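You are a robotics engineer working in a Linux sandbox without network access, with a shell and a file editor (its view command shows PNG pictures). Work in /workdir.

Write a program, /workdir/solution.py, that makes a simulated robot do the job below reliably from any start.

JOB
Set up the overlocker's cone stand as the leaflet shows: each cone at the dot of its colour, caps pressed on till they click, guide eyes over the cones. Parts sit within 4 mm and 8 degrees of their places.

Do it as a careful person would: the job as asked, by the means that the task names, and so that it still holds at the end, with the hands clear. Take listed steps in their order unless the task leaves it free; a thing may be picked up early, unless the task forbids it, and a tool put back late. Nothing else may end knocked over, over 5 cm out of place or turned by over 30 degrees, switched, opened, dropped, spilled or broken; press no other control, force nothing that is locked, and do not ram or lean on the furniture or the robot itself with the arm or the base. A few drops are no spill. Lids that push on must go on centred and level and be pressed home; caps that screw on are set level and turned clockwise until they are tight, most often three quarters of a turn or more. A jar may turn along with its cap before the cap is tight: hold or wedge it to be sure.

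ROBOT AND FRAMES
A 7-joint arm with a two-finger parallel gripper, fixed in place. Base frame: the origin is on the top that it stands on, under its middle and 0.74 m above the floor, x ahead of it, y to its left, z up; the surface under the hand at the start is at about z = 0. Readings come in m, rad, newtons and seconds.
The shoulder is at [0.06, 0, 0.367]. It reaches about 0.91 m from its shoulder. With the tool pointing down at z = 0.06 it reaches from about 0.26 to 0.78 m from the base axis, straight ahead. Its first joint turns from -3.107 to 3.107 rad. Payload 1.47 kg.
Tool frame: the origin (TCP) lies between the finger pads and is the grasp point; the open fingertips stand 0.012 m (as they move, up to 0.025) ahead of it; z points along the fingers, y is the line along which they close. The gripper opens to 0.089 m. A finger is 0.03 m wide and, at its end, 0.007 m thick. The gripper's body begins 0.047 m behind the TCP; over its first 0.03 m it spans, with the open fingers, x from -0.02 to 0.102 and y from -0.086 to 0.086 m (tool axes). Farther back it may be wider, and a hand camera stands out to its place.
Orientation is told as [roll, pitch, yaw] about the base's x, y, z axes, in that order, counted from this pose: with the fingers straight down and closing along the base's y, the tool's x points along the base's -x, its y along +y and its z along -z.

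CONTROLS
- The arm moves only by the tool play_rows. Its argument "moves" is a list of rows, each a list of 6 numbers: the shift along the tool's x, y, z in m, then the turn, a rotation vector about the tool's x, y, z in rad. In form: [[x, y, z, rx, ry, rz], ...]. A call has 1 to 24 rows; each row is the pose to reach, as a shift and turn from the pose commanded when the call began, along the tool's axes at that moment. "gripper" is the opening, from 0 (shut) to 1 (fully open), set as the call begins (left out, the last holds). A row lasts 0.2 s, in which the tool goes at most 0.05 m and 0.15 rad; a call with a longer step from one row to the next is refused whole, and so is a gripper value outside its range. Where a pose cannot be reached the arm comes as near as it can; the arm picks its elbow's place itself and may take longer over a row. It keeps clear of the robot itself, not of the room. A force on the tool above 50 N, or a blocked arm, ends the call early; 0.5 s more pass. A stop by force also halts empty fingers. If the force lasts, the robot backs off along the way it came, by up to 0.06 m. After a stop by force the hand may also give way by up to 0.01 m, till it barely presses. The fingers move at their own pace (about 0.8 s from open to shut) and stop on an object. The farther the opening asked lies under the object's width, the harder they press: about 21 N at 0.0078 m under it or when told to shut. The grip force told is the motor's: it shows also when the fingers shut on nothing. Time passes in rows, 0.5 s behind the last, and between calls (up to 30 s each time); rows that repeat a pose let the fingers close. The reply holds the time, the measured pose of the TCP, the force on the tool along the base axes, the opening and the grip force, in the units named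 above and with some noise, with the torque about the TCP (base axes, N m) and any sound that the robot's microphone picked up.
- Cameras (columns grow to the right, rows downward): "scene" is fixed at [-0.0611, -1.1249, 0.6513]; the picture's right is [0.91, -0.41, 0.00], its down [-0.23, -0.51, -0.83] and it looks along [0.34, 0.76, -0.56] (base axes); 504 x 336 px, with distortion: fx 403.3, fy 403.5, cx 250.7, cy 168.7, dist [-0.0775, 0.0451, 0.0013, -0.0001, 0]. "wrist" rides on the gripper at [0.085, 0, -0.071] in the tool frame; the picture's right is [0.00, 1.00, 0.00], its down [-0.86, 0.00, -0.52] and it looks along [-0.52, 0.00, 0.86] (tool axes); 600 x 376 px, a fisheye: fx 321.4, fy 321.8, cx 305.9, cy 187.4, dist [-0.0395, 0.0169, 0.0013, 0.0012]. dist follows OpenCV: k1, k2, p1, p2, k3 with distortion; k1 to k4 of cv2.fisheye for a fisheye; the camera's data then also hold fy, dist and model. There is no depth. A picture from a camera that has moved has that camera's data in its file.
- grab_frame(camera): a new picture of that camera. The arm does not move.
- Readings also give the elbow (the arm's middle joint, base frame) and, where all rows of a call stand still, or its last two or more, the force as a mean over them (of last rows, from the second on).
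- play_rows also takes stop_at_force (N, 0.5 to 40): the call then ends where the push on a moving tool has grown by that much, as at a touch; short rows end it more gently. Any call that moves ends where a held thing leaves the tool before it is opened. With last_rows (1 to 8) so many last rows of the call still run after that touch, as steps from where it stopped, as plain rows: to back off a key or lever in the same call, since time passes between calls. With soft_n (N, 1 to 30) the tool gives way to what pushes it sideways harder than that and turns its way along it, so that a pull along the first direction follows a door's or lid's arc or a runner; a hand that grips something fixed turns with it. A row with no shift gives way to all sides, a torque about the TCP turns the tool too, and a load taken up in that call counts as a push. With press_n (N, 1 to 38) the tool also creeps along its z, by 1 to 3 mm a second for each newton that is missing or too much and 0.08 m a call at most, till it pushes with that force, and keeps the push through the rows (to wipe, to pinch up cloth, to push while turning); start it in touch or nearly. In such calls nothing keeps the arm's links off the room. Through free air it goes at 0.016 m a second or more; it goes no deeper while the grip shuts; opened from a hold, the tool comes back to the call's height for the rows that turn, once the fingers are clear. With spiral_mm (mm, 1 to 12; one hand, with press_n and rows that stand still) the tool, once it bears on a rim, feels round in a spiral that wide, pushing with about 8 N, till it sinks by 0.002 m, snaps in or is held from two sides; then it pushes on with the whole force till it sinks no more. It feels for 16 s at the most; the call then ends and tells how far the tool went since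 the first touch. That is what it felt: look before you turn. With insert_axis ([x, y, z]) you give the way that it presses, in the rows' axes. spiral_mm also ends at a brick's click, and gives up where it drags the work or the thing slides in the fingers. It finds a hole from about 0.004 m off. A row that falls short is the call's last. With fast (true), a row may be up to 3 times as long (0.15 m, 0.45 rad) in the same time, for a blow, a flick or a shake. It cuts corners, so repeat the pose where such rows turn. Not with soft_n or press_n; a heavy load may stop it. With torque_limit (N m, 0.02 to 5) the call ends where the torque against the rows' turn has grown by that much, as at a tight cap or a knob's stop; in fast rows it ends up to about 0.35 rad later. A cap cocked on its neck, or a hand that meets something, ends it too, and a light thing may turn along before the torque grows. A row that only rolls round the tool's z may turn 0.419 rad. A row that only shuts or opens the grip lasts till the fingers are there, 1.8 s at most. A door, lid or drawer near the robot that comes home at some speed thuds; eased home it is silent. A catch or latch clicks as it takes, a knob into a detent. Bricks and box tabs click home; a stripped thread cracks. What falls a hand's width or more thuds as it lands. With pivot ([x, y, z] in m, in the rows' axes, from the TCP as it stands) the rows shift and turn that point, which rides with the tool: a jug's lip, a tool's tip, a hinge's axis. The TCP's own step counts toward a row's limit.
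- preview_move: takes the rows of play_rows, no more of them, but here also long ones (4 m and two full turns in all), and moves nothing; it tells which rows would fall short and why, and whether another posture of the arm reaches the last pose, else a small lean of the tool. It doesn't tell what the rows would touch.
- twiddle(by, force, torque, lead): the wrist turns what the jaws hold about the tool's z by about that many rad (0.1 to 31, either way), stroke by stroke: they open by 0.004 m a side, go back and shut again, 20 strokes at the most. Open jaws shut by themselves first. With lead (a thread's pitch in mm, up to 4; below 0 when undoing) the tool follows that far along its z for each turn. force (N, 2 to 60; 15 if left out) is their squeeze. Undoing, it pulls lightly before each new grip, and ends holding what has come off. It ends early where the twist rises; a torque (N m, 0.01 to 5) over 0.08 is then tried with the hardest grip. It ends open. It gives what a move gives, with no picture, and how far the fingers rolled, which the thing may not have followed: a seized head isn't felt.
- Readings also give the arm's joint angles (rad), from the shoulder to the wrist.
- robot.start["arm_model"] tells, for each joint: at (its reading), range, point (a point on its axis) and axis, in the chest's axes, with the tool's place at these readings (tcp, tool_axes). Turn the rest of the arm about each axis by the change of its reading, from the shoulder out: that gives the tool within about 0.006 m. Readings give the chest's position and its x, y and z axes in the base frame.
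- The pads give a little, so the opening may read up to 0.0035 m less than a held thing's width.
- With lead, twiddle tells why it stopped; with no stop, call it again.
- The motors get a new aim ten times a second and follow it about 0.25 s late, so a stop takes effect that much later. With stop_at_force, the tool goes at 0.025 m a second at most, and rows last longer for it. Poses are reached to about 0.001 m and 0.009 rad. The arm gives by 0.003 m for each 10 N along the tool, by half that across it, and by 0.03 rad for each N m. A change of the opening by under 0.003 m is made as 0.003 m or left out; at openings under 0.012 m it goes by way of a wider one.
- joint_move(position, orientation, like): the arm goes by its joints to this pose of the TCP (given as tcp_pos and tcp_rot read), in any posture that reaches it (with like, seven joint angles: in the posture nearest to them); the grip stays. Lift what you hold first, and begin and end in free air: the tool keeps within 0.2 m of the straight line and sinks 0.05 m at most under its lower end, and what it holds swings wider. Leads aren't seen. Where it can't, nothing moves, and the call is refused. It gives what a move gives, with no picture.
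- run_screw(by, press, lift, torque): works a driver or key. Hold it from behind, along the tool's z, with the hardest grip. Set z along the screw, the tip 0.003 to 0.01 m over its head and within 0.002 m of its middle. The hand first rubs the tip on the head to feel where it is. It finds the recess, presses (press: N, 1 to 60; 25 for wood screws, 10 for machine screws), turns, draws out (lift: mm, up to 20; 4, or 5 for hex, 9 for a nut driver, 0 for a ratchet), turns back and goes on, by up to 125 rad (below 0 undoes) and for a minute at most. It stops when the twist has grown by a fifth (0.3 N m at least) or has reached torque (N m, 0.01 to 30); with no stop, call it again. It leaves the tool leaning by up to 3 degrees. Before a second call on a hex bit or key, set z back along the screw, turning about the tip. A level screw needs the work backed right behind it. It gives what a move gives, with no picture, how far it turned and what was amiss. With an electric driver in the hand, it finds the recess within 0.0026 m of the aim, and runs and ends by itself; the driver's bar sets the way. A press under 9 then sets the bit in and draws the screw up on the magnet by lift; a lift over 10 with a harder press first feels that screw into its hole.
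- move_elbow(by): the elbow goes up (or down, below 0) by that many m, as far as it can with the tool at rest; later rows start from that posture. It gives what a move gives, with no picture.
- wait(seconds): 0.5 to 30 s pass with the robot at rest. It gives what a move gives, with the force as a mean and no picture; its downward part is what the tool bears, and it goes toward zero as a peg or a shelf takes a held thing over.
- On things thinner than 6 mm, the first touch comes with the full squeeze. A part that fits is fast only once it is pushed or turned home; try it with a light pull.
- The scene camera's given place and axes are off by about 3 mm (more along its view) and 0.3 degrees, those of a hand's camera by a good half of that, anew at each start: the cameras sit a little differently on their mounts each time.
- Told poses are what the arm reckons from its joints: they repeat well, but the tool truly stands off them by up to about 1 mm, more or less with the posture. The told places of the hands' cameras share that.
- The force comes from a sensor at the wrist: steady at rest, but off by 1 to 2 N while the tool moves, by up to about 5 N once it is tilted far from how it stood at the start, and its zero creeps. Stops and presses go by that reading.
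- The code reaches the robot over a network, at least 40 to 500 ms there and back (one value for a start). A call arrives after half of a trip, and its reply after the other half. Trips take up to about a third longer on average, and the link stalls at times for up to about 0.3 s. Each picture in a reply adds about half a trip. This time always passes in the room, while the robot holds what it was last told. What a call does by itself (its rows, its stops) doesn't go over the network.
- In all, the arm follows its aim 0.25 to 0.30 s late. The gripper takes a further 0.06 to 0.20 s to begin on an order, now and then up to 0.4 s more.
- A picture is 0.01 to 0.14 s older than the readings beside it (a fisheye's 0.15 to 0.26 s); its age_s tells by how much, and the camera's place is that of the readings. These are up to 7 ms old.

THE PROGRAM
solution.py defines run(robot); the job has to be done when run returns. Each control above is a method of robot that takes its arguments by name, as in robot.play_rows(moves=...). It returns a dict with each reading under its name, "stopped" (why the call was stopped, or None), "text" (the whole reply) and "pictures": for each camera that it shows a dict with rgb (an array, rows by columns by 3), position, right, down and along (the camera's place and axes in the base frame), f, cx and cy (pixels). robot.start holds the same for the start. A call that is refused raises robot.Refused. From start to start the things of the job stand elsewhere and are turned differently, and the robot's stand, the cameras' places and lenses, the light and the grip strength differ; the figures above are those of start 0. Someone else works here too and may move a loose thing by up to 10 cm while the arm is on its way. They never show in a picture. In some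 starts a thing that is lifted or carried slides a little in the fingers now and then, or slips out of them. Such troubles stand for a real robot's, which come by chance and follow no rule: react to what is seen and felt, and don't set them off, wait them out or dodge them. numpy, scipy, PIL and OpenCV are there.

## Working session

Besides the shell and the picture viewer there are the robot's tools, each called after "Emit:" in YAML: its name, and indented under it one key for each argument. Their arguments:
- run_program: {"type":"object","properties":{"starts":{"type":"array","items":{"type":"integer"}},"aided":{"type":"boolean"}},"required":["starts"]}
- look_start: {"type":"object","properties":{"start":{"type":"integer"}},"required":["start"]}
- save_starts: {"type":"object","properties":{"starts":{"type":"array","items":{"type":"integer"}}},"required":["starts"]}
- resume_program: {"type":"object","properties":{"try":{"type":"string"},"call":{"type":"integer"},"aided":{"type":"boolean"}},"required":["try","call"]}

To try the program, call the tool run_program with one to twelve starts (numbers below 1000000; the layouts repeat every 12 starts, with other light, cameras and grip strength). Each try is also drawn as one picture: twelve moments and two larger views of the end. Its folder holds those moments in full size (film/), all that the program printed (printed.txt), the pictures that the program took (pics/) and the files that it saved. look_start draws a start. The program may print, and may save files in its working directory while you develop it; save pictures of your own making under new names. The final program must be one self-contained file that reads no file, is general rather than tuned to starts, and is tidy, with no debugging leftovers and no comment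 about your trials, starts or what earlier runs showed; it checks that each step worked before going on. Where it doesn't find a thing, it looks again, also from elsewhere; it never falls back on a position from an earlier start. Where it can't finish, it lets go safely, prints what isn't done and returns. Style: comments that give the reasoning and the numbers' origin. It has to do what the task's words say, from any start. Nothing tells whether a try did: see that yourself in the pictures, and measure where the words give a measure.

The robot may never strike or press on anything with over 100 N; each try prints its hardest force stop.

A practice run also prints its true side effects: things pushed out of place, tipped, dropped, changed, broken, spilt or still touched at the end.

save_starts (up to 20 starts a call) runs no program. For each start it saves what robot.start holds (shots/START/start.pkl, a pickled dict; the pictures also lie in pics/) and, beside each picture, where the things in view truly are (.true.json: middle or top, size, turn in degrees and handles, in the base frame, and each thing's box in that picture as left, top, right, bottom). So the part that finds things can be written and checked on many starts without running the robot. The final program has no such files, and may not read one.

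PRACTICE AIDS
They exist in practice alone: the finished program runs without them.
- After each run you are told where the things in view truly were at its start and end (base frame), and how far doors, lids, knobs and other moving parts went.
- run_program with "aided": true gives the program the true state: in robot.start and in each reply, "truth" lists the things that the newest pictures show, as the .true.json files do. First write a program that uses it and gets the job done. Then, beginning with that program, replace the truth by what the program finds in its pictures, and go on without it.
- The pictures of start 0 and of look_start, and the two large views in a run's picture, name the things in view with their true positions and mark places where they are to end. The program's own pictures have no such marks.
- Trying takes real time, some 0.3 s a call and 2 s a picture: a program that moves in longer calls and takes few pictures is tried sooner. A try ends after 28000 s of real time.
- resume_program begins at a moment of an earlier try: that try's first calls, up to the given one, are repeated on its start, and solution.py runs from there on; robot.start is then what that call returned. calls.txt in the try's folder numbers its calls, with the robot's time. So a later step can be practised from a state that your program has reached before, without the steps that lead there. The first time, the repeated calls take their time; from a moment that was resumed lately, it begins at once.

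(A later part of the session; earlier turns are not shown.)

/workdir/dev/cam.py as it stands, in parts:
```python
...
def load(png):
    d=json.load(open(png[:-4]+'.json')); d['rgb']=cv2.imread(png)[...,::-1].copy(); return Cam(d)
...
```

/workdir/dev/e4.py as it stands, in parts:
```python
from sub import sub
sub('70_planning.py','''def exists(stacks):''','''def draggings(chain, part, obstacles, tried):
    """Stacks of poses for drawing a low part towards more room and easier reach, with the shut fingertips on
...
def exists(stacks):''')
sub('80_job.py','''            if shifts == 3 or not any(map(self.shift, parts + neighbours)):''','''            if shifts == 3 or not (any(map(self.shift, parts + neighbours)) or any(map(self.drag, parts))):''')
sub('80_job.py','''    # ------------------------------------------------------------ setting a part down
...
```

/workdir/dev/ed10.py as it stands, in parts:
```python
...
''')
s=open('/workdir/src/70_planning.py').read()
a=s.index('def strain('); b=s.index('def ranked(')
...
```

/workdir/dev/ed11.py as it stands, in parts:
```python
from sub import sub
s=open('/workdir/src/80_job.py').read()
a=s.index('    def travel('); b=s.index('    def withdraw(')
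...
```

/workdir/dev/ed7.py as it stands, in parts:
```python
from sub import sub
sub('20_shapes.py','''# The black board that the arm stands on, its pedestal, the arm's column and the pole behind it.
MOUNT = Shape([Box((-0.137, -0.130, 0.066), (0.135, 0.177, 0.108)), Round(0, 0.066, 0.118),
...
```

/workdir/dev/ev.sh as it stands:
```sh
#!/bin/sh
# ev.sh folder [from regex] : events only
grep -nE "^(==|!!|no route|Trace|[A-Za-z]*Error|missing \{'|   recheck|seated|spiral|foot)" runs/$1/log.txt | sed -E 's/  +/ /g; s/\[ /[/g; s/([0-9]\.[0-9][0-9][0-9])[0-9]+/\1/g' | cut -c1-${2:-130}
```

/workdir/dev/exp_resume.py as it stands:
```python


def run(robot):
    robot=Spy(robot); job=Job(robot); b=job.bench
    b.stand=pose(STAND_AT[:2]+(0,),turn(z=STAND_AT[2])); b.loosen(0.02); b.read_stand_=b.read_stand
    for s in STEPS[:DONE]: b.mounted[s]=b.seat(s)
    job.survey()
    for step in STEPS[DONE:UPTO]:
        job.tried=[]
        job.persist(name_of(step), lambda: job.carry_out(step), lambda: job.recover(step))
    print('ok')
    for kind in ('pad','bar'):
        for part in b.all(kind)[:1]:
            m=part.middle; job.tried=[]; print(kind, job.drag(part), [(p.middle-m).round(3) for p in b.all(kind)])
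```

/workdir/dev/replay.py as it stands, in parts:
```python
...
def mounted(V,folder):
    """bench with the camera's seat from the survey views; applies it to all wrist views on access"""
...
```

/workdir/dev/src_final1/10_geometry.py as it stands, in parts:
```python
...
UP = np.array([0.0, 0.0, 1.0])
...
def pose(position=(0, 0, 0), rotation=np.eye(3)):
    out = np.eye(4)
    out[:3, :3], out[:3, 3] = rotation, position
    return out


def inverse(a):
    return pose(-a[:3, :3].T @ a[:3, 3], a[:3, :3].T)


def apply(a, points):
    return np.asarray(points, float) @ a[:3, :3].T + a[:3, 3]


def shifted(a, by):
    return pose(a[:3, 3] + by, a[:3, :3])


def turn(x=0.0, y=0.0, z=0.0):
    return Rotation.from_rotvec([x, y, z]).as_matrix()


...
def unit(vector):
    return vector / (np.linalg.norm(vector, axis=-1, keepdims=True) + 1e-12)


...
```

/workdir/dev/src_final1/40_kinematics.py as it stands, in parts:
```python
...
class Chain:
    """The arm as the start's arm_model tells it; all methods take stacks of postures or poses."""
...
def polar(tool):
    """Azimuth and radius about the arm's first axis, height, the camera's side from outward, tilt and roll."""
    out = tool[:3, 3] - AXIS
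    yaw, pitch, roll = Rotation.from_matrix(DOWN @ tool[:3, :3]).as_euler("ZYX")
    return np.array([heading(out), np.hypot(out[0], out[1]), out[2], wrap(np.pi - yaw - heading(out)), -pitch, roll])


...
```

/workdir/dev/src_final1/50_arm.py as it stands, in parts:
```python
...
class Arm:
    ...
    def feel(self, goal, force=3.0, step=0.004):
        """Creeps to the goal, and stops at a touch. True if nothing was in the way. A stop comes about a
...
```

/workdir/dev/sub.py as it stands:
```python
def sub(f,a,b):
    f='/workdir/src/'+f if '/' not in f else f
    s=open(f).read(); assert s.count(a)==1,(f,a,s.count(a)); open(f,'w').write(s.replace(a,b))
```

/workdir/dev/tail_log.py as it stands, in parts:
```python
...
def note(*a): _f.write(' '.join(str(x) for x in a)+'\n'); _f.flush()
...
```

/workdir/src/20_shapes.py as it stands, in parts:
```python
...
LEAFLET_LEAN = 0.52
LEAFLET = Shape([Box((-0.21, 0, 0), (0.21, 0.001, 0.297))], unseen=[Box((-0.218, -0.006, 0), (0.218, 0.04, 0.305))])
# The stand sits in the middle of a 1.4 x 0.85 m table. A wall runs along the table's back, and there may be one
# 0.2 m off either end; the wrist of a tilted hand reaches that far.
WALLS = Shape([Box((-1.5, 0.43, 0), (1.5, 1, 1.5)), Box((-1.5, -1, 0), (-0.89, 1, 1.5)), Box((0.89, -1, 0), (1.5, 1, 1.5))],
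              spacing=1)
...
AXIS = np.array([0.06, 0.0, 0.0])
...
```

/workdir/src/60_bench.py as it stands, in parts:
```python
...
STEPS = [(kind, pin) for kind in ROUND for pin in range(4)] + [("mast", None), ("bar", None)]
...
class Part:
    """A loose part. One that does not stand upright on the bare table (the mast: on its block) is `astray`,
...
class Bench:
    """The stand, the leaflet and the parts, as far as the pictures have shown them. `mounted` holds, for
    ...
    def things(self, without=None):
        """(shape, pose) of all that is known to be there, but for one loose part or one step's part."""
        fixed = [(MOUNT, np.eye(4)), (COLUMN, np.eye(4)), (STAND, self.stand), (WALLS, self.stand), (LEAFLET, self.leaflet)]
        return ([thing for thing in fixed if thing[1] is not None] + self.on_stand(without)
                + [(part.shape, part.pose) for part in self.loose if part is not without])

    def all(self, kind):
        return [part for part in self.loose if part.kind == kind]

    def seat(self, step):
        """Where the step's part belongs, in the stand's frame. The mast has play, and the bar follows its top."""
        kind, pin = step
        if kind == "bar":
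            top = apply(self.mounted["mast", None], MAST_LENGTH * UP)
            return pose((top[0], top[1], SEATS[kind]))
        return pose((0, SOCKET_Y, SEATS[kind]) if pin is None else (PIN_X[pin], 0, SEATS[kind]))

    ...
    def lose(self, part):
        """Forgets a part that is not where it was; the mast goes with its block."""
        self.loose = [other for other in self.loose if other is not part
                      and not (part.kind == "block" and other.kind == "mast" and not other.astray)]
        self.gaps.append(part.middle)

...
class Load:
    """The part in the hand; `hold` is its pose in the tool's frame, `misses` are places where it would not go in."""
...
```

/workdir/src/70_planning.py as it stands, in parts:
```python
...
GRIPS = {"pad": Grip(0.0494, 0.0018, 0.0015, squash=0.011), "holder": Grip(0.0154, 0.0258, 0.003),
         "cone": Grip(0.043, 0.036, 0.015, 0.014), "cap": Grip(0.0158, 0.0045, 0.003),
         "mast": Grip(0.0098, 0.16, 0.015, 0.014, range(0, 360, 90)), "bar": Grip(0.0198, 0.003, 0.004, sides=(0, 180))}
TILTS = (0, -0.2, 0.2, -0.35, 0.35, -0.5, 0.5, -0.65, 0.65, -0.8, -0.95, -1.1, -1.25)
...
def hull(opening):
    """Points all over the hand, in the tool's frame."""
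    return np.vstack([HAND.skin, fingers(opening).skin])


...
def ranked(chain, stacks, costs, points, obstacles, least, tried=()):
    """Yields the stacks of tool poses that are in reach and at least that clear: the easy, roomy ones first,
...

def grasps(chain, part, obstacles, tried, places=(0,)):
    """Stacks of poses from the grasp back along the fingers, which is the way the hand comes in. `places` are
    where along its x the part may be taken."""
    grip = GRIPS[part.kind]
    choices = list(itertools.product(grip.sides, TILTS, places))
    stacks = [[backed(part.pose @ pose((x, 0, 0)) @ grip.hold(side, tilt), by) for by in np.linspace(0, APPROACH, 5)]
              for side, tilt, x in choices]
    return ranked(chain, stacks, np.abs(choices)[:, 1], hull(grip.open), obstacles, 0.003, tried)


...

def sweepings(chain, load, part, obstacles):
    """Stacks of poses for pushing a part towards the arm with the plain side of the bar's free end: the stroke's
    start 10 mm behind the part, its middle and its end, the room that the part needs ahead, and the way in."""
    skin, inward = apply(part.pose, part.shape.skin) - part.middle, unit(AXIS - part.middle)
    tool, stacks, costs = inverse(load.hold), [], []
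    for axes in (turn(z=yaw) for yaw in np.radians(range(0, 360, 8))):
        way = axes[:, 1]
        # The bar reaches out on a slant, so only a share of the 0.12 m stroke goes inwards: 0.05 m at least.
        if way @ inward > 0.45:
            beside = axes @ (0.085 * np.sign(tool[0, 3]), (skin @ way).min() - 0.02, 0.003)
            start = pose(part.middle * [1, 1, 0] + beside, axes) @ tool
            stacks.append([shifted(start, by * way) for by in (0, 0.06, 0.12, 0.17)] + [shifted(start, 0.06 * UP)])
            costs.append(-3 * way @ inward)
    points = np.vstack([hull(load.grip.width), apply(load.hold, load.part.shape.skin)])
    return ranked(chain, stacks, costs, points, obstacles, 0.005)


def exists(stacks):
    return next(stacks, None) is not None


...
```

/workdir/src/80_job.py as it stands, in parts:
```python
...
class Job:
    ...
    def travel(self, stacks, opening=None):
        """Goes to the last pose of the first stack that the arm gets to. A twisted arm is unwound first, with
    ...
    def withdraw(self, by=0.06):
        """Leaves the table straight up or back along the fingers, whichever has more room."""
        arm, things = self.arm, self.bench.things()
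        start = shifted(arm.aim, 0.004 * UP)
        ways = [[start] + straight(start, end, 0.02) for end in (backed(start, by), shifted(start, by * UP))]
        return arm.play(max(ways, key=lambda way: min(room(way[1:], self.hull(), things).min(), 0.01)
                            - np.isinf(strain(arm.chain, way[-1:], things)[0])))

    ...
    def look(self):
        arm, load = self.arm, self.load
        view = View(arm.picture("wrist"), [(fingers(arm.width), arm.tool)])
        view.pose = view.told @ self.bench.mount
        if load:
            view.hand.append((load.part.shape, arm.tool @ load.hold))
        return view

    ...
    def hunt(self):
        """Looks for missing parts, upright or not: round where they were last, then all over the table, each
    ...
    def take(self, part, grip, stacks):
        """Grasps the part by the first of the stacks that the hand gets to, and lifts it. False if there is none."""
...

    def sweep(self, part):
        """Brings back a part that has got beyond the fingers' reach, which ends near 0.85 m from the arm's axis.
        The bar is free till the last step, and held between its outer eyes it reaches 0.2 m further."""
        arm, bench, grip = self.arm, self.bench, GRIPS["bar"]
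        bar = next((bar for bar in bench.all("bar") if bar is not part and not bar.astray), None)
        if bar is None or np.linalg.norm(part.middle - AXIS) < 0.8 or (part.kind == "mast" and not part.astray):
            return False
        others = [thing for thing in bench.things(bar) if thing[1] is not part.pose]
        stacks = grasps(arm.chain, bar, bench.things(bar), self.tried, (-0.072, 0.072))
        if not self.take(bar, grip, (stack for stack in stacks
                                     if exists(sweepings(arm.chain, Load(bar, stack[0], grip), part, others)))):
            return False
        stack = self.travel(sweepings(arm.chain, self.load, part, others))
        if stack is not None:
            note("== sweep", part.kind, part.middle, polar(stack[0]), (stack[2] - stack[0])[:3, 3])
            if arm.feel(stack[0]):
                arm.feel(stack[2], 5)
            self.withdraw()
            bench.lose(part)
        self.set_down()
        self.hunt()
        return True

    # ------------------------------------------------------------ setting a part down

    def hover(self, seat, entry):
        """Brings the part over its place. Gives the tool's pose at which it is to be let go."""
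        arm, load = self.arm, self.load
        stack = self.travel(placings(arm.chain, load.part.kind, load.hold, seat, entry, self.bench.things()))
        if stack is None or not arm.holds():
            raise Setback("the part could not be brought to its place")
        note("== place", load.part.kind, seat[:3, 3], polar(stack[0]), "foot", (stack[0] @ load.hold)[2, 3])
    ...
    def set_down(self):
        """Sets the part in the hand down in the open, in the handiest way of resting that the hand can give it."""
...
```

```bash
cd /workdir/dev; python3 - <<'E'
from sub import sub
sub('70_planning.py','''def grasps(chain, part, obstacles, tried, places=(0,)):
    """Stacks of poses from the grasp back along the fingers, which is the way the hand comes in. `places` are
    where along its x the part may be taken."""
    grip = GRIPS[part.kind]
    choices = list(itertools.product(grip.sides, TILTS, places))''','''def grasps(chain, part, obstacles, tried, tilts=TILTS, places=(0,)):
    """Stacks of poses from the grasp back along the fingers, which is the way the hand comes in. `places` are
    where along its x the part may be taken."""
    grip = GRIPS[part.kind]
    choices = list(itertools.product(grip.sides, tilts, places))''')
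sub('70_planning.py','''    for axes in (turn(z=yaw) for yaw in np.radians(range(0, 360, 8))):
        way = axes[:, 1]
        # The bar reaches out on a slant, so only a share of the 0.12 m stroke goes inwards: 0.05 m at least.
        if way @ inward > 0.45:
            beside = axes @ (0.085 * np.sign(tool[0, 3]), (skin @ way).min() - 0.02, 0.003)
            start = pose(part.middle * [1, 1, 0] + beside, axes) @ tool
            stacks.append([shifted(start, by * way) for by in (0, 0.06, 0.12, 0.17)] + [shifted(start, 0.06 * UP)])''','''    for axes in (turn(z=yaw) for yaw in np.radians(range(0, 360, 4))):
        way = axes[:, 1]
        # The bar reaches out on a slant, so only a share of the stroke goes inwards.
        if way @ inward > 0.3:
            beside = axes @ (0.09 * np.sign(tool[0, 3]), (skin @ way).min() - 0.02, 0.003)
            start = pose(part.middle * [1, 1, 0] + beside, axes) @ tool
            stacks.append([shifted(start, by * way) for by in np.linspace(0, 0.3, 11)] + [shifted(start, 0.06 * UP)])''')
sub('80_job.py','self.tried, (-0.072, 0.072))','self.tried, (-0.65, 0.65, -0.8), (-0.072, 0.072))')
E
cat /workdir/src/40_kinematics.py | sed -n 1,200p | grep -n "def \|^class" ; grep -n "def free_spots" -A28 /workdir/src/60_bench.py; grep -n "def things" -A14 /workdir/src/60_bench.py
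```

```text
3:class Chain:
6:    def __init__(self, start):
13:    def forward(self, joints):
27:    def solve(self, tools, joints, rounds=30, upright=0.3):
46:    def plain(self, tools):
65:    def slack(self, joints):
69:    def links(self, joints):
82:def hand_turn(side, tilt=0.0, roll=0.0):
87:def polar(tool):
94:def from_polar(azimuth, radius, z, side, tilt=0.0, roll=0.0):
98:def straight(a, b, step=0.04):
107:def curved(corners, step=0.04):
120:def clearance(points, obstacles, enough=0.05):
131:def carried(tools, points):
339:    def free_spots(self, without=None):
340-        """Roomy places in easy reach. Between the places where parts stood at first there is surely table."""
341-        spots = np.array([(a + b) / 2 for a, b in itertools.combinations_with_replacement(self.homes, 2)])
342-        merit = (clearance(spots[:, None] + 0.01 * UP, self.things(without), 0.15)
343-                 - 0.3 * np.abs(np.linalg.norm(spots - AXIS, axis=1) - 0.47))
344-        best = []
345-        for spot in spots[np.argsort(-merit)]:
346-            if len(best) < 4 and all(np.linalg.norm(spot - other) > 0.06 for other in best):
347-                best.append(spot)
348-        return best
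349-
350-
351-class Load:
352-    """The part in the hand; `hold` is its pose in the tool's frame, `misses` are places where it would not go in."""
353-
354-    def __init__(self, part, tool, grip):
355-        self.part, self.grip, self.hold, self.misses = part, grip, inverse(tool) @ part.pose, []
356-        if part.kind == "mast" and np.linalg.norm(self.hold[:3, 3]) < MAST_LENGTH / 2:
357-            # Its two ends are alike: the one in the fingers is the top.
358-            self.hold = self.hold @ END_FOR_END
359-        # The fingers bring the part to their middle as they shut.
360-        self.hold[1, 3] -= apply(self.hold, (grip.floor + grip.depth) * UP)[1]
361-
362-
91:    def things(self, without=None):
92-        """(shape, pose) of all that is known to be there, but for one loose part or one step's part."""
93-        fixed = [(MOUNT, np.eye(4)), (COLUMN, np.eye(4)), (STAND, self.stand), (WALLS, self.stand), (LEAFLET, self.leaflet)]
94-        return ([thing for thing in fixed if thing[1] is not None] + self.on_stand(without)
95-                + [(part.shape, part.pose) for part in self.loose if part is not without])
96-
97-    def all(self, kind):
98-        return [part for part in self.loose if part.kind == kind]
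99-
100-    def seat(self, step):
101-        """Where the step's part belongs, in the stand's frame. The mast has play, and the bar follows its top."""
102-        kind, pin = step
103-        if kind == "bar":
104-            top = apply(self.mounted["mast", None], MAST_LENGTH * UP)
105-            return pose((top[0], top[1], SEATS[kind]))
```

```bash
cd /workdir/dev; python3 - <<'E'
from sub import sub
import re
p='/workdir/src/70_planning.py'; s=open(p).read()
a=s.index('def sweepings'); b=s.index('def exists')
s=s[:a]+'''def sweepings(chain, load, part, stand, obstacles):
    """Stacks of poses for pushing a part towards the arm with the plain side of the bar's free end: a stroke of
    0.15 m from 10 mm behind the part, then the room that the part needs ahead, and last the way in."""
    skin, inward = apply(part.pose, part.shape.skin) - part.middle, unit(AXIS - part.middle)
    tool, stacks, costs = inverse(load.hold), [], []
    for axes in (turn(z=yaw) for yaw in np.radians(range(0, 360, 4))):
        way = axes[:, 1]
        # The bar reaches out on a slant, so only a share of the stroke goes inwards; it must stay on the table.
        if way @ inward > 0.3 and np.all(np.abs(apply(inverse(stand), part.middle + 0.2 * way)[:2]) < TABLE / 2):
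            beside = axes @ (0.09 * np.sign(tool[0, 3]), (skin @ way).min() - 0.02, 0.003)
            start = pose(part.middle * [1, 1, 0] + beside, axes) @ tool
            stacks.append([shifted(start, by * way) for by in np.linspace(0, 0.2, 5)] + [shifted(start, 0.06 * UP)])
            costs.append(-5 * way @ inward)
    points = np.vstack([hull(load.grip.width), apply(load.hold, load.part.shape.skin)])
    return ranked(chain, stacks, costs, points, obstacles, 0.005)


'''+s[b:]
open(p,'w').write(s)
sub('20_shapes.py','''# The stand sits in the middle of a 1.4 x 0.85 m table. A wall runs along the table's back, and there may be one
# 0.2 m off either end; the wrist of a tilted hand reaches that far.
''','''# The stand sits in the middle of the table. A wall runs along the table's back, and there may be one 0.2 m off
# either end; the wrist of a tilted hand reaches that far.
TABLE = np.array([1.4, 0.85])
''')
p='/workdir/src/80_job.py'; s=open(p).read()
a=s.index('    def sweep('); b=s.index('    # ------------------------------------------------------------ setting a part down')
s=s[:a]+'''    def sweep(self, part):
        """Brings back a part that has got beyond the fingers' reach, which ends near 0.85 m from the arm's axis.
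        The bar is free till the last step; held between two outer eyes by a hand that leans, it reaches 0.96 m."""
        arm, bench, grip = self.arm, self.bench, GRIPS["bar"]
        bar = next((bar for bar in bench.all("bar") if bar is not part and not bar.astray), None)
        if bar is None or np.linalg.norm(part.middle - AXIS) < 0.8 or (part.kind == "mast" and not part.astray):
            return False
        others = [thing for thing in bench.things(bar) if thing[1] is not part.pose]
        stacks = grasps(arm.chain, bar, bench.things(bar), self.tried, (-0.65, 0.65, -0.8), (-0.072, 0.072))
        if not self.take(bar, grip, (stack for stack in stacks if exists(sweepings(
                arm.chain, Load(bar, stack[0], grip), part, bench.stand, others)))):
            return False
        stack = self.travel(sweepings(arm.chain, self.load, part, bench.stand, others))
        if stack is not None:
            note("== sweep", part.kind, part.middle, polar(stack[0]), (stack[3] - stack[0])[:3, 3])
            self.look()
            if arm.feel(stack[0]):
                self.look()
                arm.feel(stack[3], 5)
                self.look()
            self.withdraw()
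            bench.lose(part)
        self.set_down()
        self.hunt()
        return True

'''+s[b:]
open(p,'w').write(s)
p='exp_resume.py'; s=open(p).read(); s=s[:s.index("    for kind in ('pad','bar')")]; open(p,'w').write(s)
E
cd /workdir; dev/bx.sh exp_resume.py "STAND_AT=(0.4595,0.0365,np.radians(-135)); DONE=15; UPTO=18"
```

```text
  2017  14524 112863 solution.py
```

Emit:
resume_program:
  try: "034_start109"
  call: 400

```text
start 109: the program crashed; ended at 984 s after 114 calls; force stops 0; side effects: none; picture: runs/035_start109/film.png
truly, at the start (base frame, m): felt pad middle [0.545, 0.243, 0.004], turned -151.0 degrees; cone holder middle [0.517, 0.313, 0.019], turned -115.0 degrees; thread cone middle [0.398, -0.208, 0.038], turned -151.0 degrees; felt pad middle [0.31, -0.089, 0.004], turned -133.0 degrees; cone holder middle [0.255, -0.038, 0.019], turned -168.0 degrees; thread cone middle [0.303, -0.255, 0.038], turned -145.0 degrees; felt pad middle [0.681, 0.271, 0.004], turned -160.0 degrees; cone holder middle [0.631, 0.326, 0.019], turned -164.0 degrees; thread cone middle [0.667, 0.146, 0.038], turned -120.0 degrees; felt pad middle [0.341, -0.162, 0.004], turned -134.0 degrees; cone holder middle [0.206, -0.105, 0.019], turned -166.0 degrees; thread cone middle [0.736, 0.194, 0.038], turned -150.0 degrees; mast middle [0.181, -0.222, 0.106], turned -140.0 degrees; thread guide bar middle [0.337, 0.134, 0.009], turned -143.0 degrees; cone cap middle [0.603, 0.451, 0.01], turned -136.0 degrees; cone cap middle [0.675, 0.381, 0.01], turned -126.0 degrees
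truly, at the end (base frame, m): thread cone middle [0.536, 0.112, 0.06], turned -106.0 degrees; thread cone middle [0.485, 0.061, 0.06], turned -85.0 degrees; felt pad middle [0.383, -0.04, 0.018], turned -162.0 degrees; thread cone middle [0.435, 0.011, 0.06], turned -139.0 degrees; thread cone middle [0.383, -0.04, 0.06], turned -166.0 degrees; mast middle [0.181, -0.222, 0.106], turned -140.0 degrees; thread guide bar middle [0.337, 0.134, 0.009], turned -143.0 degrees; cone cap middle [0.434, 0.011, 0.109], turned -151.0 degrees; cone cap middle [0.484, 0.062, 0.109], turned -141.0 degrees; cone cap middle [0.535, 0.113, 0.109], turned -178.0 degrees; cone cap middle [0.906, 0.187, 0.01], turned -140.0 degrees; leaflet middle [0.693, -0.117, 0.133], turned -141.0 degrees; stand base middle [0.463, 0.033, 0.058], turned -135.0 degrees
cap on pin 4: no cap is to be seen where the hand can take it
cap on pin 4: no cap is to be seen where the hand can take it
cap on pin 4: no cap is to be seen where the hand can take it
cap on pin 4: no cap is to be seen where the hand can take it
cap on pin 4: no cap is to be seen where the hand can take it
cap on pin 4: no cap is to be seen where the hand can take it
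cap on pin 4: no cap is to be seen where the hand can take it
Traceback (most recent call last):
  File "solution.py", line 2016, in run
    job.persist(name_of(step), lambda: job.carry_out(step), lambda: job.recover(step))
    ~~~~~~~~~~~^^^^^^^^^^^^^^^^^^^^^^^^^^^^^^^^^^^^^^^^^^^^^^^^^^^^^^^^^^^^^^^^^^^^^^^
  File "solution.py", line 1943, in persist
    raise Setback(f"{what} failed {TRIES} times")
<run_path>.Setback: cap on pin 4 failed 7 times
```

```bash
cd /workdir; dev/ev.sh 035_start109 | head -20; sed -n 1,40p runs/035_start109/log.txt | cut -c1-160
```

```text
42:no route True [-0.921 0.328 0.335 0. -0.172 0. ]
43:no route True [-0.921 0.328 0.335 0. -0.172 0. ]
44:no route True [-0.921 0.328 0.335 0. -0.172 0. ]
62:!! setback cap on pin 4 no cap is to be seen where the hand can take it
92:!! setback cap on pin 4 no cap is to be seen where the hand can take it
116:!! setback cap on pin 4 no cap is to be seen where the hand can take it
140:!! setback cap on pin 4 no cap is to be seen where the hand can take it
164:!! setback cap on pin 4 no cap is to be seen where the hand can take it
188:!! setback cap on pin 4 no cap is to be seen where the hand can take it
212:!! setback cap on pin 4 no cap is to be seen where the hand can take it
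  1 play_rows 1  748.3 [0.5236, 0.0933, 0.3227] [-0.003, 0.381, 1.629] F [-0.47, 0.88, -0.15] w 0.0888 0.0 q [ 0.18  0.09  0.19  1.96 -0.4   1.24  2.05]  
  2 play_rows 18  752.7 [0.524, 0.0933, 0.3224] [0.341, -0.173, -2.639] F [-0.6, 0.9, 0.1] w 0.0888 0.2 q [ 0.12  0.1   0.26  1.95 -0.41  1.25  0.  ]  
  3 play_rows 1  753.7 [0.524, 0.0935, 0.3223] [0.341, -0.173, -2.641] F [-0.53, 0.88, -0.15] w 0.0888 0.1 q [ 0.12  0.1   0.26  1.95 -0.41  1.25  0.  ]  
  4 preview_move  {'every row is in reach': ''}
  5 play_rows 8  756.4 [0.5021, 0.0886, 0.3603] [0.005, 0.0, -2.641] F [-1.01, 0.86, 0.26] w 0.0888 0.1 q [ 0.03 -0.08  0.16  2.04  0.01  1.19 -0.31]  
elbow room 0.045
swing [ 0.03 -0.08  0.16  2.04  0.01  1.19 -0.31] [ 0.2  -0.09 -0.    2.04  0.    1.19 -0.  ] 0.03
  6 joint_move 0  757.9 [0.5017, 0.0884, 0.3601] [0.0, 0.002, -2.948] F [-0.7, 0.5, 0.2] w 0.0888 0.0 q [ 0.22 -0.08 -0.02  2.04 -0.    1.18  0.01]  
  7 preview_move  {'every row is in reach': ''}
  8 play_rows 9 {'gripper': 1.0} 761.0 [0.5151, 0.0924, 0.3607] [-0.002, 0.234, 2.316] F [-1.2, 1.0, -0.1] w 0.0888 0.0 q [ 0.16 -0.12  0.12  2.11 -0.22  1.05  
  9 play_rows 10 {'gripper': 1.0} 763.7 [0.5238, 0.0953, 0.3222] [0.003, 0.382, 1.635] F [-0.37, 0.8, -0.43] w 0.0888 0.1 q [ 0.18  0.1   0.19  1.95 -0.4   1.25
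elbow room 0.045
  10 grab_frame {'camera': 'wrist'} 
  11 preview_move  {'every row is in reach': ''}
  12 play_rows 9 {'gripper': 1.0} 767.4 [0.5288, 0.0602, 0.3227] [0.004, 0.381, 2.705] F [-1.2, 1.8, 0.3] w 0.0888 0.1 q [ 0.14 -0.17  0.06  2.35 -0.34  0.69  0
  13 play_rows 9 {'gripper': 1.0} 770.0 [0.5321, 0.0259, 0.3222] [0.002, 0.382, -2.513] F [-1.7, 1.7, 0.4] w 0.0888 0.1 q [ 0.37 -0.19 -0.38  2.36  0.25  0.66 -
  14 play_rows 9 {'gripper': 1.0} 772.6 [0.5328, -0.0097, 0.3223] [0.005, 0.379, -1.451] F [-1.4, 0.6, 0.6] w 0.0888 0.0 q [ 0.34  0.11 -0.55  1.96  0.44  1.25 
  15 play_rows 3 {'gripper': 1.0} 774.0 [0.5328, -0.0098, 0.3223] [0.003, 0.379, -1.453] F [-1.58, 0.76, 0.6] w 0.0888 0.0 q [ 0.34  0.11 -0.55  1.96  0.44  1.2
elbow room 0.045
  16 grab_frame {'camera': 'wrist'} 
sight stand support 0.94 seen 0.48 [ 0.6578 -2.4335  2.0037 -7.006   1.5111 -2.7886]
sight stand support 0.88 seen 0.48 [-1.9045 -2.3394  0.4507 -5.0999  0.8787 -0.1008]
  17 preview_move  {'every row is in reach': ''}
  18 play_rows 9 {'gripper': 1.0} 777.6 [0.6437, 0.2126, 0.322] [-0.002, 0.506, -2.485] F [-1.6, 0.9, 0.4] w 0.0888 0.0 q [ 0.74  0.26 -0.45  1.94  0.53  0.55 -
  19 play_rows 6 {'gripper': 1.0} 779.6 [0.6535, 0.2742, 0.3154] [0.002, 0.539, -2.706] F [-1.88, 1.76, 0.47] w 0.0888 0.0 q [ 0.92  0.36 -0.52  1.88  0.38  0.4
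elbow room 0.045
  20 grab_frame {'camera': 'wrist'} 
sight stand support 1.00 seen 0.11 [-2.6208 -0.6736 -5.1387  9.0956  5.3738 -0.8903]
  21 preview_move  {'every row is in reach': ''}
  22 play_rows 10 {'gripper': 1.0} 783.2 [0.5075, 0.1272, 0.3172] [0.002, 0.503, -2.862] F [-2.1, 1.62, 0.26] w 0.0888 0.1 q [ 0.89 -0.33 -0.63  2.54 -0.46  0.4
swing [ 0.89 -0.33 -0.63  2.54 -0.46  0.4   0.33] [ 0.28 -0.28 -0.    2.56  0.    0.35 -0.  ] 0.03
  23 joint_move 0  785.0 [0.5072, 0.1274, 0.3163] [-0.002, 0.503, -2.864] F [-1.7, 1.8, 0.3] w 0.0888 0.0 q [ 0.27 -0.28  0.01  2.57  0.01  0.35 -0.01]  
  24 play_rows 1  786.0 [0.5073, 0.1277, 0.3168] [-0.002, 0.504, -2.862] F [-1.76, 1.78, 0.35] w 0.0888 0.0 q [ 0.27 -0.28  0.    2.57  0.01  0.35 -0.01]  
elbow room 0.045
  25 grab_frame {'camera': 'wrist'} 
sight stand support 0.95 seen 0.47 [-0.0194  0.9366  0.4583 -2.0431  0.0271 -0.372 ]
  26 preview_move  {'every row is in reach': ''}
  27 play_rows 10 {'gripper': 1.0} 789.6 [0.42, -0.0416, 0.3305] [0.003, 0.251, 3.03] F [-1.68, 1.13, 0.28] w 0.0888 0.0 q [ 0.01 -0.56 -0.12  2.62 -0.09  0.83 
elbow room 0.045
  28 grab_frame {'camera': 'wrist'} 
```

View /workdir/runs/035_start109/film.png

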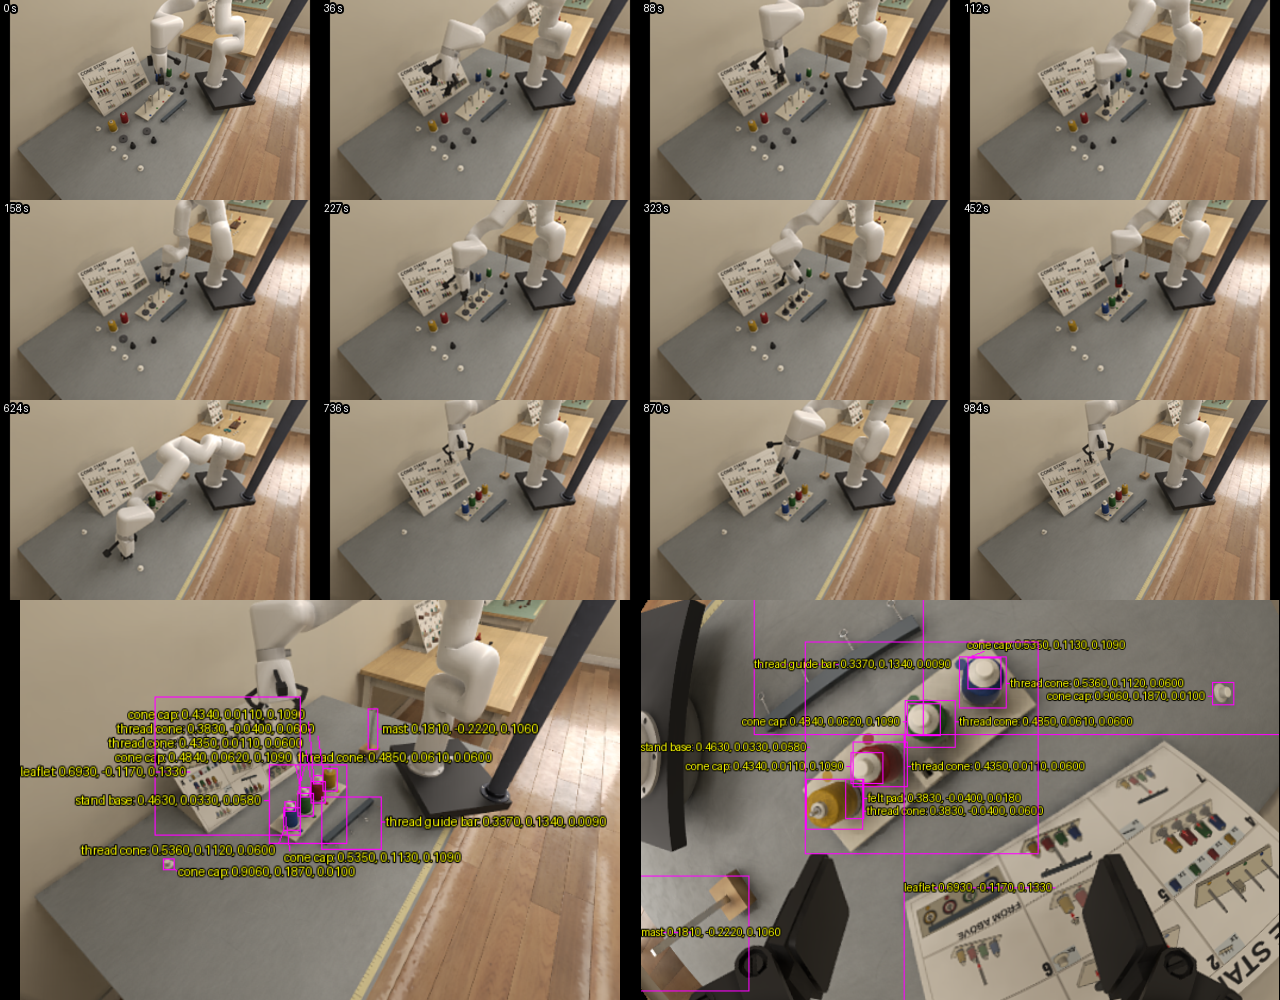

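```bash
cd /workdir; sed -n 44,62p runs/035_start109/log.txt | grep -v "^  " | cut -c1-200; sed -n 1,92p src/60_bench.py
```

```text
no route True [-0.9214  0.3287  0.3354  0.     -0.1727  0.    ]
elbow room 0.045
sight stand support 0.90 seen 0.38 [-0.8856 -1.3076  1.8502 -1.0595  0.5913  1.6333]
hues [ 111.1195 -139.9622    4.9624  -74.8721] leaflet 0.8432708688245315
missing {}
!! setback cap on pin 4 no cap is to be seen where the hand can take it
# ---------------------------------------------------------------- what stands where

# Standard deviations of shift and turn for a fit: of a round thing flat on the table, of any other, of a
# thing left free, and of the arm's own reckoning of where its camera is.
STANDS_ROUND = (0.01, 0.01, 1e-5, 1e-5, 1e-5, 1e-5)
STANDS_FLAT = (0.01, 0.01, 1e-5, 1e-5, 1e-5, 0.1)
MAST_STANDS = (0.002, 0.002, 0.0005, 0.008, 0.008, 0.03)
LIES, LEANS = (0.005, 0.005, 1e-5, 1e-5, 1e-5, 0.15), (0.005, 0.005, 0.005, 0.15, 0.15, 0.15)
FREE = (0.01, 0.01, 0.01, 0.03, 0.03, 0.03)
RECKONING = (0.0006, 0.0006, 0.0006, 0.001, 0.001, 0.001)

ROUND = ("pad", "holder", "cone", "cap")
COUNT = {"block": 1, "mast": 1, "cone": 4, "bar": 1, "pad": 4, "holder": 4, "cap": 4}
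# The leaflet's steps in their order, each as the kind of part and its pin.
STEPS = [(kind, pin) for kind in ROUND for pin in range(4)] + [("mast", None), ("bar", None)]
# Height of each part's foot in its place, and where it first meets its pin, socket or mast. Holders and
# cones stand on the 8 mm pads; the mast reaches 14 mm into the bar.
SEATS = {"pad": PLATE_TOP, "holder": PLATE_TOP + 0.008, "cone": PLATE_TOP + 0.008, "cap": PIN_SHOULDER,
         "mast": PLATE_TOP, "bar": PLATE_TOP + MAST_LENGTH - 0.014}
ENTRIES = {**dict.fromkeys(ROUND, PIN_TOP), "mast": SOCKET_TOP, "bar": PLATE_TOP + MAST_LENGTH}
CATCHES = {**ENTRIES, **dict.fromkeys(("holder", "cone"), PIN_SHOULDER)}
# Turns in degrees to try on a first guess: the block is spotted without its turn, the bar without its side.
YAWS = {"block": range(0, 90, 10), "bar": (-2, 0, 2, 178, 180, 182), "mast": (-2, 0, 2)}
# The ways in which a part can come to rest, the handiest first. Cones, holders and caps lie on two rims of
# unlike size. The bar also rests on its end, on its back with the eyes up, and upside down.
RESTS = {kind: [turn(*spin) for spin in spins] for kind, spins in {
    "pad": [(0, 0, 0), (0, np.pi / 2, 0)],
    "holder": [(0, 0, 0), (0, 1.79, 0), (0, np.pi, 0)],
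    "cone": [(0, 0, 0), (0, 1.65, 0), (0, np.pi, 0)],
    "cap": [(0, 0, 0), (0, 1.96, 0), (0, np.pi, 0)],
    "mast": [(0, np.pi / 2, 0)],
    "bar": [(0, 0, 0), (0, np.pi / 2, 0), (0, -np.pi / 2, 0), (-np.pi / 2, 0, 0), (np.pi, 0, 0)]}.items()}
# With an edge, an end or the eyes up on the 14 mm plate or on something twice as high.
TIPPED = {kind: [turn(*spin) for spin in spins] for kind, spins in {
    "pad": [(0, 0.3, 0)],
    "mast": [(0, np.pi / 2 + tip, 0) for tip in (-0.14, -0.07, 0.07, 0.14)],
    "bar": [(np.pi + tip, 0, 0) for tip in (-0.27, 0.27)]}.items()}
END_FOR_END = pose(MAST_LENGTH * UP, turn(y=np.pi))


def laid(shape, rotation, over, level=0.0):
    """The pose at which the shape, so turned, has its middle over a place and its lowest point at a level."""
    corner = np.r_[(over[:2] - (rotation @ shape.centre)[:2]), level - (shape.skin @ rotation[2]).min()]
    return pose(corner, rotation)


def right_way_up(kind, where, views):
    """False for a bar that shows the black mouth of its socket although this pose has that face down."""
    if kind != "bar" or where[2, 2] < 0.5:
        return True
    top = apply(where, (0, 0, 0.0177 - SOCKET_TOP))
    steps = [HOLE.step_in(views, pose(top + move))[0] for move in grid(0.006, 0.003)]
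    note("   hole", np.min(steps))
    return not np.min(steps) < -0.7


class Part:
    """A loose part. One that does not stand upright on the bare table (the mast: on its block) is `astray`,
    and keeps the views and the kind of doubt with which it was fitted."""

    def __init__(self, kind, where, hue=0.0, support=1.0, merit=1.0, doubt=None, views=()):
        self.kind, self.shape, self.pose, self.hue = kind, SHAPES[kind], where, hue
        self.support, self.merit = support, merit
        self.astray, self.doubt, self.views = doubt is not None, doubt, list(views)

    @property
    def middle(self):
        return apply(self.pose, self.shape.centre)

    def refit(self, views, blockers):
        """Fits a part that is astray. The mast lies on a face; its glints would only mislead about that."""
        doubt = np.multiply(self.doubt, (1, 1, 1, 0.05 if self.kind == "mast" else 1, 1, 1))
        return fit(views, self.shape, self.pose, doubt, blockers, axes=turn(z=heading(self.pose[:3, 2])),
                   pivot=self.shape.centre)


class Bench:
    """The stand, the leaflet and the parts, as far as the pictures have shown them. `mounted` holds, for
    each step done, the part's pose on the stand; `gaps` are places where a part was lost sight of."""

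    def __init__(self):
        self.stand = self.leaflet = None
        self.hues, self.loose, self.homes, self.gaps, self.mounted = [], [], [], [], {}
        # The camera's true seat against its told one, and the covariance of that and of the stand's pose.
        # The seat is told to about 2 mm, twice that along the view, and 0.004 rad.
        self.mount, self.doubt = np.eye(4), np.diag([0.002, 0.002] + [0.004] * 4 + [0] * 6) ** 2

    def on_stand(self, without=None):
        return [(SHAPES[step[0]], self.stand @ where) for step, where in self.mounted.items() if step != without]

    def things(self, without=None):
        """(shape, pose) of all that is known to be there, but for one loose part or one step's part."""
```

```bash
cd /workdir; cat > /tmp/reach4.py <<'E'
import sys; sys.path.insert(0,'/workdir/dev')
from lib import *
start=pickle.load(open(glob.glob('/workdir/shots/1/start.pkl')[0],'rb'))
chain=Chain(start)
b=Bench(); b.stand=pose((0.4595,0.0365,0),turn(z=np.radians(-135)))
ax=turn(z=np.radians(-141)); 
b.leaflet=pose(np.array([0.693,-0.117,0])-ax@(0,0.074,0),ax@turn(x=np.pi/2-LEAFLET_LEAN))
print(apply(b.leaflet,np.array([[-0.21,0,0],[0.21,0,0],[0,0,0.297],[0,0.297,0]])))
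E
python3 /tmp/reach4.py; grep -n "leaflet" src/60_bench.py | head -20
```

```text
[[ 0.8096  0.0727  0.    ]
 [ 0.4832 -0.1916  0.    ]
 [ 0.4842  0.1408  0.1476]
 [ 0.7393 -0.1742  0.2577]]
14:# The leaflet's steps in their order, each as the kind of part and its pin.
78:    """The stand, the leaflet and the parts, as far as the pictures have shown them. `mounted` holds, for
82:        self.stand = self.leaflet = None
93:        fixed = [(MOUNT, np.eye(4)), (COLUMN, np.eye(4)), (STAND, self.stand), (WALLS, self.stand), (LEAFLET, self.leaflet)]
156:        """Reads the dots' hues and finds the leaflet, which stands somewhere behind the stand."""
163:        self.leaflet = max(fits, key=lambda one: one.support).pose
164:        note("hues", np.degrees(self.hues), "leaflet", max(one.support for one in fits))
```

```bash
cd /workdir; sed -n 155,165p src/60_bench.py; python3 - <<'E'
from sys import path; path.insert(0,'/workdir/dev')
import os; os.chdir('/workdir/dev')
from sub import sub
sub('70_planning.py','''a stroke of
    0.15 m from 10 mm behind the part, then the room that the part needs ahead, and last the way in."""''','''the
    stroke from 10 mm behind the part, then the room that the part needs ahead, and last the way in."""''')
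sub('70_planning.py','''    for axes in (turn(z=yaw) for yaw in np.radians(range(0, 360, 4))):
        way = axes[:, 1]
        # The bar reaches out on a slant, so only a share of the stroke goes inwards; it must stay on the table.
        if way @ inward > 0.3 and np.all(np.abs(apply(inverse(stand), part.middle + 0.2 * way)[:2]) < TABLE / 2):
            beside = axes @ (0.09 * np.sign(tool[0, 3]), (skin @ way).min() - 0.02, 0.003)
            start = pose(part.middle * [1, 1, 0] + beside, axes) @ tool
            stacks.append([shifted(start, by * way) for by in np.linspace(0, 0.2, 5)] + [shifted(start, 0.06 * UP)])
            costs.append(-5 * way @ inward)
''','''    for yaw, stroke in itertools.product(np.radians(range(0, 360, 4)), (0.06, 0.1, 0.15)):
        axes = turn(z=yaw)
        way = axes[:, 1]
        # The bar reaches out on a slant, so only a share of the stroke goes inwards. It has to end on the table.
        gain, end = (stroke - 0.01) * way @ inward, apply(inverse(stand), part.middle + (stroke + 0.05) * way)
        if gain > 0.025 and np.all(np.abs(end[:2]) < TABLE / 2):
            beside = axes @ (0.09 * np.sign(tool[0, 3]), (skin @ way).min() - 0.02, 0.003)
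            start = pose(part.middle * [1, 1, 0] + beside, axes) @ tool
            stacks.append([shifted(start, by * way) for by in (*np.linspace(0, stroke, 4), stroke + np.ptp(skin @ way))]
                          + [shifted(start, 0.06 * UP)])
            costs.append(-30 * gain)
''')
E
cat > /tmp/reach4.py <<'E'
import sys; sys.path.insert(0,'/workdir/dev')
from lib import *
start=pickle.load(open(glob.glob('/workdir/shots/1/start.pkl')[0],'rb'))
chain=Chain(start)
b=Bench(); b.stand=pose((0.4595,0.0365,0),turn(z=np.radians(-135)))
ax=turn(z=np.radians(-141)); 
b.leaflet=pose(np.array([0.693,-0.117,0])-ax@(0,0.074,0),ax@turn(x=np.pi/2-LEAFLET_LEAN))
for s in STEPS[:15]: b.mounted[s]=b.seat(s)
bar=Part('bar',pose((0.337,0.134,0),turn(z=np.radians(-143)))); part=Part('cap',pose((0.906,0.187,0)))
b.loose=[bar,part]
grip=GRIPS['bar']
others=[t for t in b.things(bar) if t[1] is not part.pose]
for yawb in (-143,37):
  bar.pose=pose((0.337,0.134,0),turn(z=np.radians(yawb)))
  for st in grasps(chain,bar,b.things(bar),[],(-0.35,0.35,-0.65,0.65,-0.8),(-0.072,0.072)):
    L=Load(bar,st[0],grip); t=time.time()
    s=next(sweepings(chain,L,part,b.stand,others),None)
    print(yawb,'grasp',polar(st[0]),inverse(L.hold)[:3,3],None if s is None else (polar(s[0]),(s[3]-s[0])[:3,3]),'%.1f'%(time.time()-t))
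E
python3 /tmp/reach4.py
```

```text
    def read_stand(self, views):
        """Reads the dots' hues and finds the leaflet, which stands somewhere behind the stand."""
        self.hues = [hue_of(DOT.step_in(views, self.stand @ pose((x, DOT_Y, 0)))) for x in PIN_X]
        fits = []
        for yaw in np.linspace(-0.24, 0.24, 13):
            guess = self.stand @ pose((0, 0.19, 0.005), turn(z=yaw) @ turn(x=-LEAFLET_LEAN))
            guess = search(views, LEAFLET, guess, [], grid(0.12, 0.004, self.stand[:3, 0], 0.7 * self.stand[:3, 1]))
            fits.append(fit(views, LEAFLET, guess, (0.02, 0.02, 0.003, 0.02, 1e-5, 0.1), axes=self.stand[:3, :3]))
        self.leaflet = max(fits, key=lambda one: one.support).pose
        note("hues", np.degrees(self.hues), "leaflet", max(one.support for one in fits))

-143 grasp [0.4897 0.384  0.0316 0.1561 0.35   0.    ] [-0.0774  0.      0.0316] None 0.5
-143 grasp [0.3974 0.2428 0.0316 0.2484 0.35   0.    ] [ 0.0666 -0.      0.0316] None 0.1
-143 grasp [0.4004 0.2457 0.032  0.2454 0.65   0.    ] [ 0.0636 -0.      0.032 ] None 0.1
-143 grasp [0.4909 0.3869 0.032  0.1549 0.65   0.    ] [-0.0804  0.      0.032 ] None 0.6
-143 grasp [ 0.4852  0.3732  0.0316  0.1606 -0.35    0.    ] [-0.0666  0.      0.0316] None 0.1
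37 grasp [ 0.4897  0.384   0.0316  0.1561  0.35   -0.    ] [ 0.0774 -0.      0.0316] None 0.3
37 grasp [ 0.3974  0.2428  0.0316  0.2484  0.35   -0.    ] [-0.0666  0.      0.0316] None 0.1
37 grasp [0.4004 0.2457 0.032  0.2454 0.65   0.    ] [-0.0636  0.      0.032 ] None 0.1
37 grasp [0.4909 0.3869 0.032  0.1549 0.65   0.    ] [ 0.0804 -0.      0.032 ] None 0.3
37 grasp [ 0.4852  0.3732  0.0316  0.1606 -0.35    0.    ] [ 0.0666 -0.      0.0316] None 0.1
```

```bash
cd /workdir; sed -i 's/ax@turn(x=np.pi\/2-LEAFLET_LEAN)/ax@turn(x=-LEAFLET_LEAN)/' /tmp/reach4.py; python3 /tmp/reach4.py
```

```text
-143 grasp [0.4897 0.384  0.0316 0.1561 0.35   0.    ] [-0.0774  0.      0.0316] None 0.5
-143 grasp [0.3974 0.2428 0.0316 0.2484 0.35   0.    ] [ 0.0666 -0.      0.0316] None 0.1
-143 grasp [0.4909 0.3869 0.032  0.1549 0.65   0.    ] [-0.0804  0.      0.032 ] None 0.4
-143 grasp [0.4004 0.2457 0.032  0.2454 0.65   0.    ] [ 0.0636 -0.      0.032 ] None 0.1
-143 grasp [ 0.4852  0.3732  0.0316  0.1606 -0.35    0.    ] [-0.0666  0.      0.0316] None 0.1
37 grasp [ 0.4897  0.384   0.0316  0.1561  0.35   -0.    ] [ 0.0774 -0.      0.0316] (array([ 0.3766,  0.753 ,  0.0346,  2.4159,  0.35  , -0.    ]), array([-0.0342, -0.094 ,  0.    ])) 0.2
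37 grasp [ 0.3974  0.2428  0.0316  0.2484  0.35   -0.    ] [-0.0666  0.      0.0316] None 0.1
37 grasp [0.4909 0.3869 0.032  0.1549 0.65   0.    ] [ 0.0804 -0.      0.032 ] (array([0.3882, 0.7606, 0.035 , 2.3345, 0.65  , 0.    ]), array([-0.0407, -0.0914,  0.    ])) 0.2
37 grasp [0.4004 0.2457 0.032  0.2454 0.65   0.    ] [-0.0636  0.      0.032 ] None 0.1
37 grasp [ 0.4852  0.3732  0.0316  0.1606 -0.35    0.    ] [ 0.0666 -0.      0.0316] None 0.1
```

```bash
cd /workdir; python3 - <<'E'
p='/workdir/src/70_planning.py'; s=open(p).read()
a=s.index('def sweepings'); b=s.index('def exists')
s=s[:a]+'''def sweepings(chain, load, part, stand, obstacles):
    """Stacks of poses for pushing a part towards the arm with the side of the bar's free end: the stroke from
    10 mm behind the part, then the room that the part needs ahead, and last the way in."""
    skin, inward = apply(part.pose, part.shape.skin) - part.middle, unit(AXIS - part.middle)
    tool, stacks, costs = inverse(load.hold), [], []
    # On the side with the eyes, the part has to be between the outer two.
    for yaw, stroke, (lead, out) in itertools.product(np.radians(range(0, 360, 4)), (0.06, 0.1, 0.15),
                                                      ((1, 0.09), (-1, 0.072))):
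        axes = turn(z=yaw)
        way = lead * axes[:, 1]
        # The bar reaches out on a slant, so only a share of the stroke goes inwards. It has to end on the table.
        gain, end = (stroke - 0.01) * way @ inward, apply(inverse(stand), part.middle + (stroke + 0.05) * way)
        if gain > 0.025 and np.all(np.abs(end[:2]) < TABLE / 2):
            beside = axes @ (out * np.sign(tool[0, 3]), lead * ((skin @ way).min() - 0.02), 0.003)
            start = pose(part.middle * [1, 1, 0] + beside, axes) @ tool
            stacks.append([shifted(start, by * way) for by in (*np.linspace(0, stroke, 4), stroke + np.ptp(skin @ way))]
                          + [shifted(start, 0.06 * UP)])
            costs.append(-30 * gain)
    points = np.vstack([hull(load.grip.width), apply(load.hold, load.part.shape.skin)])
    return ranked(chain, stacks, costs, points, obstacles, 0.005)


'''+s[b:]
open(p,'w').write(s)
E
python3 /tmp/reach4.py
```

```text
-143 grasp [0.4897 0.384  0.0316 0.1561 0.35   0.    ] [-0.0774  0.      0.0316] (array([0.3323, 0.7433, 0.0346, 2.6696, 0.35  , 0.    ]), array([-0.0139, -0.099 ,  0.    ])) 0.8
-143 grasp [0.3974 0.2428 0.0316 0.2484 0.35   0.    ] [ 0.0666 -0.      0.0316] None 0.1
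-143 grasp [0.4909 0.3869 0.032  0.1549 0.65   0.    ] [-0.0804  0.      0.032 ] (array([0.3714, 0.7732, 0.035 , 2.3514, 0.65  , 0.    ]), array([-0.0244, -0.0548,  0.    ])) 0.7
-143 grasp [0.4004 0.2457 0.032  0.2454 0.65   0.    ] [ 0.0636 -0.      0.032 ] None 0.1
-143 grasp [ 0.4852  0.3732  0.0316  0.1606 -0.35    0.    ] [-0.0666  0.      0.0316] None 0.1
37 grasp [ 0.4897  0.384   0.0316  0.1561  0.35   -0.    ] [ 0.0774 -0.      0.0316] (array([ 0.3766,  0.753 ,  0.0346,  2.4159,  0.35  , -0.    ]), array([-0.0342, -0.094 ,  0.    ])) 0.4
37 grasp [ 0.3974  0.2428  0.0316  0.2484  0.35   -0.    ] [-0.0666  0.      0.0316] None 0.1
37 grasp [0.4909 0.3869 0.032  0.1549 0.65   0.    ] [ 0.0804 -0.      0.032 ] (array([0.3882, 0.7606, 0.035 , 2.3345, 0.65  , 0.    ]), array([-0.0407, -0.0914,  0.    ])) 0.4
37 grasp [0.4004 0.2457 0.032  0.2454 0.65   0.    ] [-0.0636  0.      0.032 ] None 0.1
37 grasp [ 0.4852  0.3732  0.0316  0.1606 -0.35    0.    ] [ 0.0666 -0.      0.0316] None 0.1
```

```bash
cd /workdir/dev; python3 - <<'E'
from sub import sub
sub('70_planning.py','tried, tilts=TILTS, places=(0,)):','tried, places=(0,)):')
sub('70_planning.py','grip.sides, tilts, places','grip.sides, TILTS, places')
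sub('70_planning.py','gain > 0.025','gain > 0.03')
sub('80_job.py','(-0.65, 0.65, -0.8), (-0.072, 0.072))','(-0.072, 0.072))')
E
cd /workdir; dev/bx.sh exp_resume.py "STAND_AT=(0.4595,0.0365,np.radians(-135)); DONE=15; UPTO=18"
```

```text
  2022  14560 113161 solution.py
```

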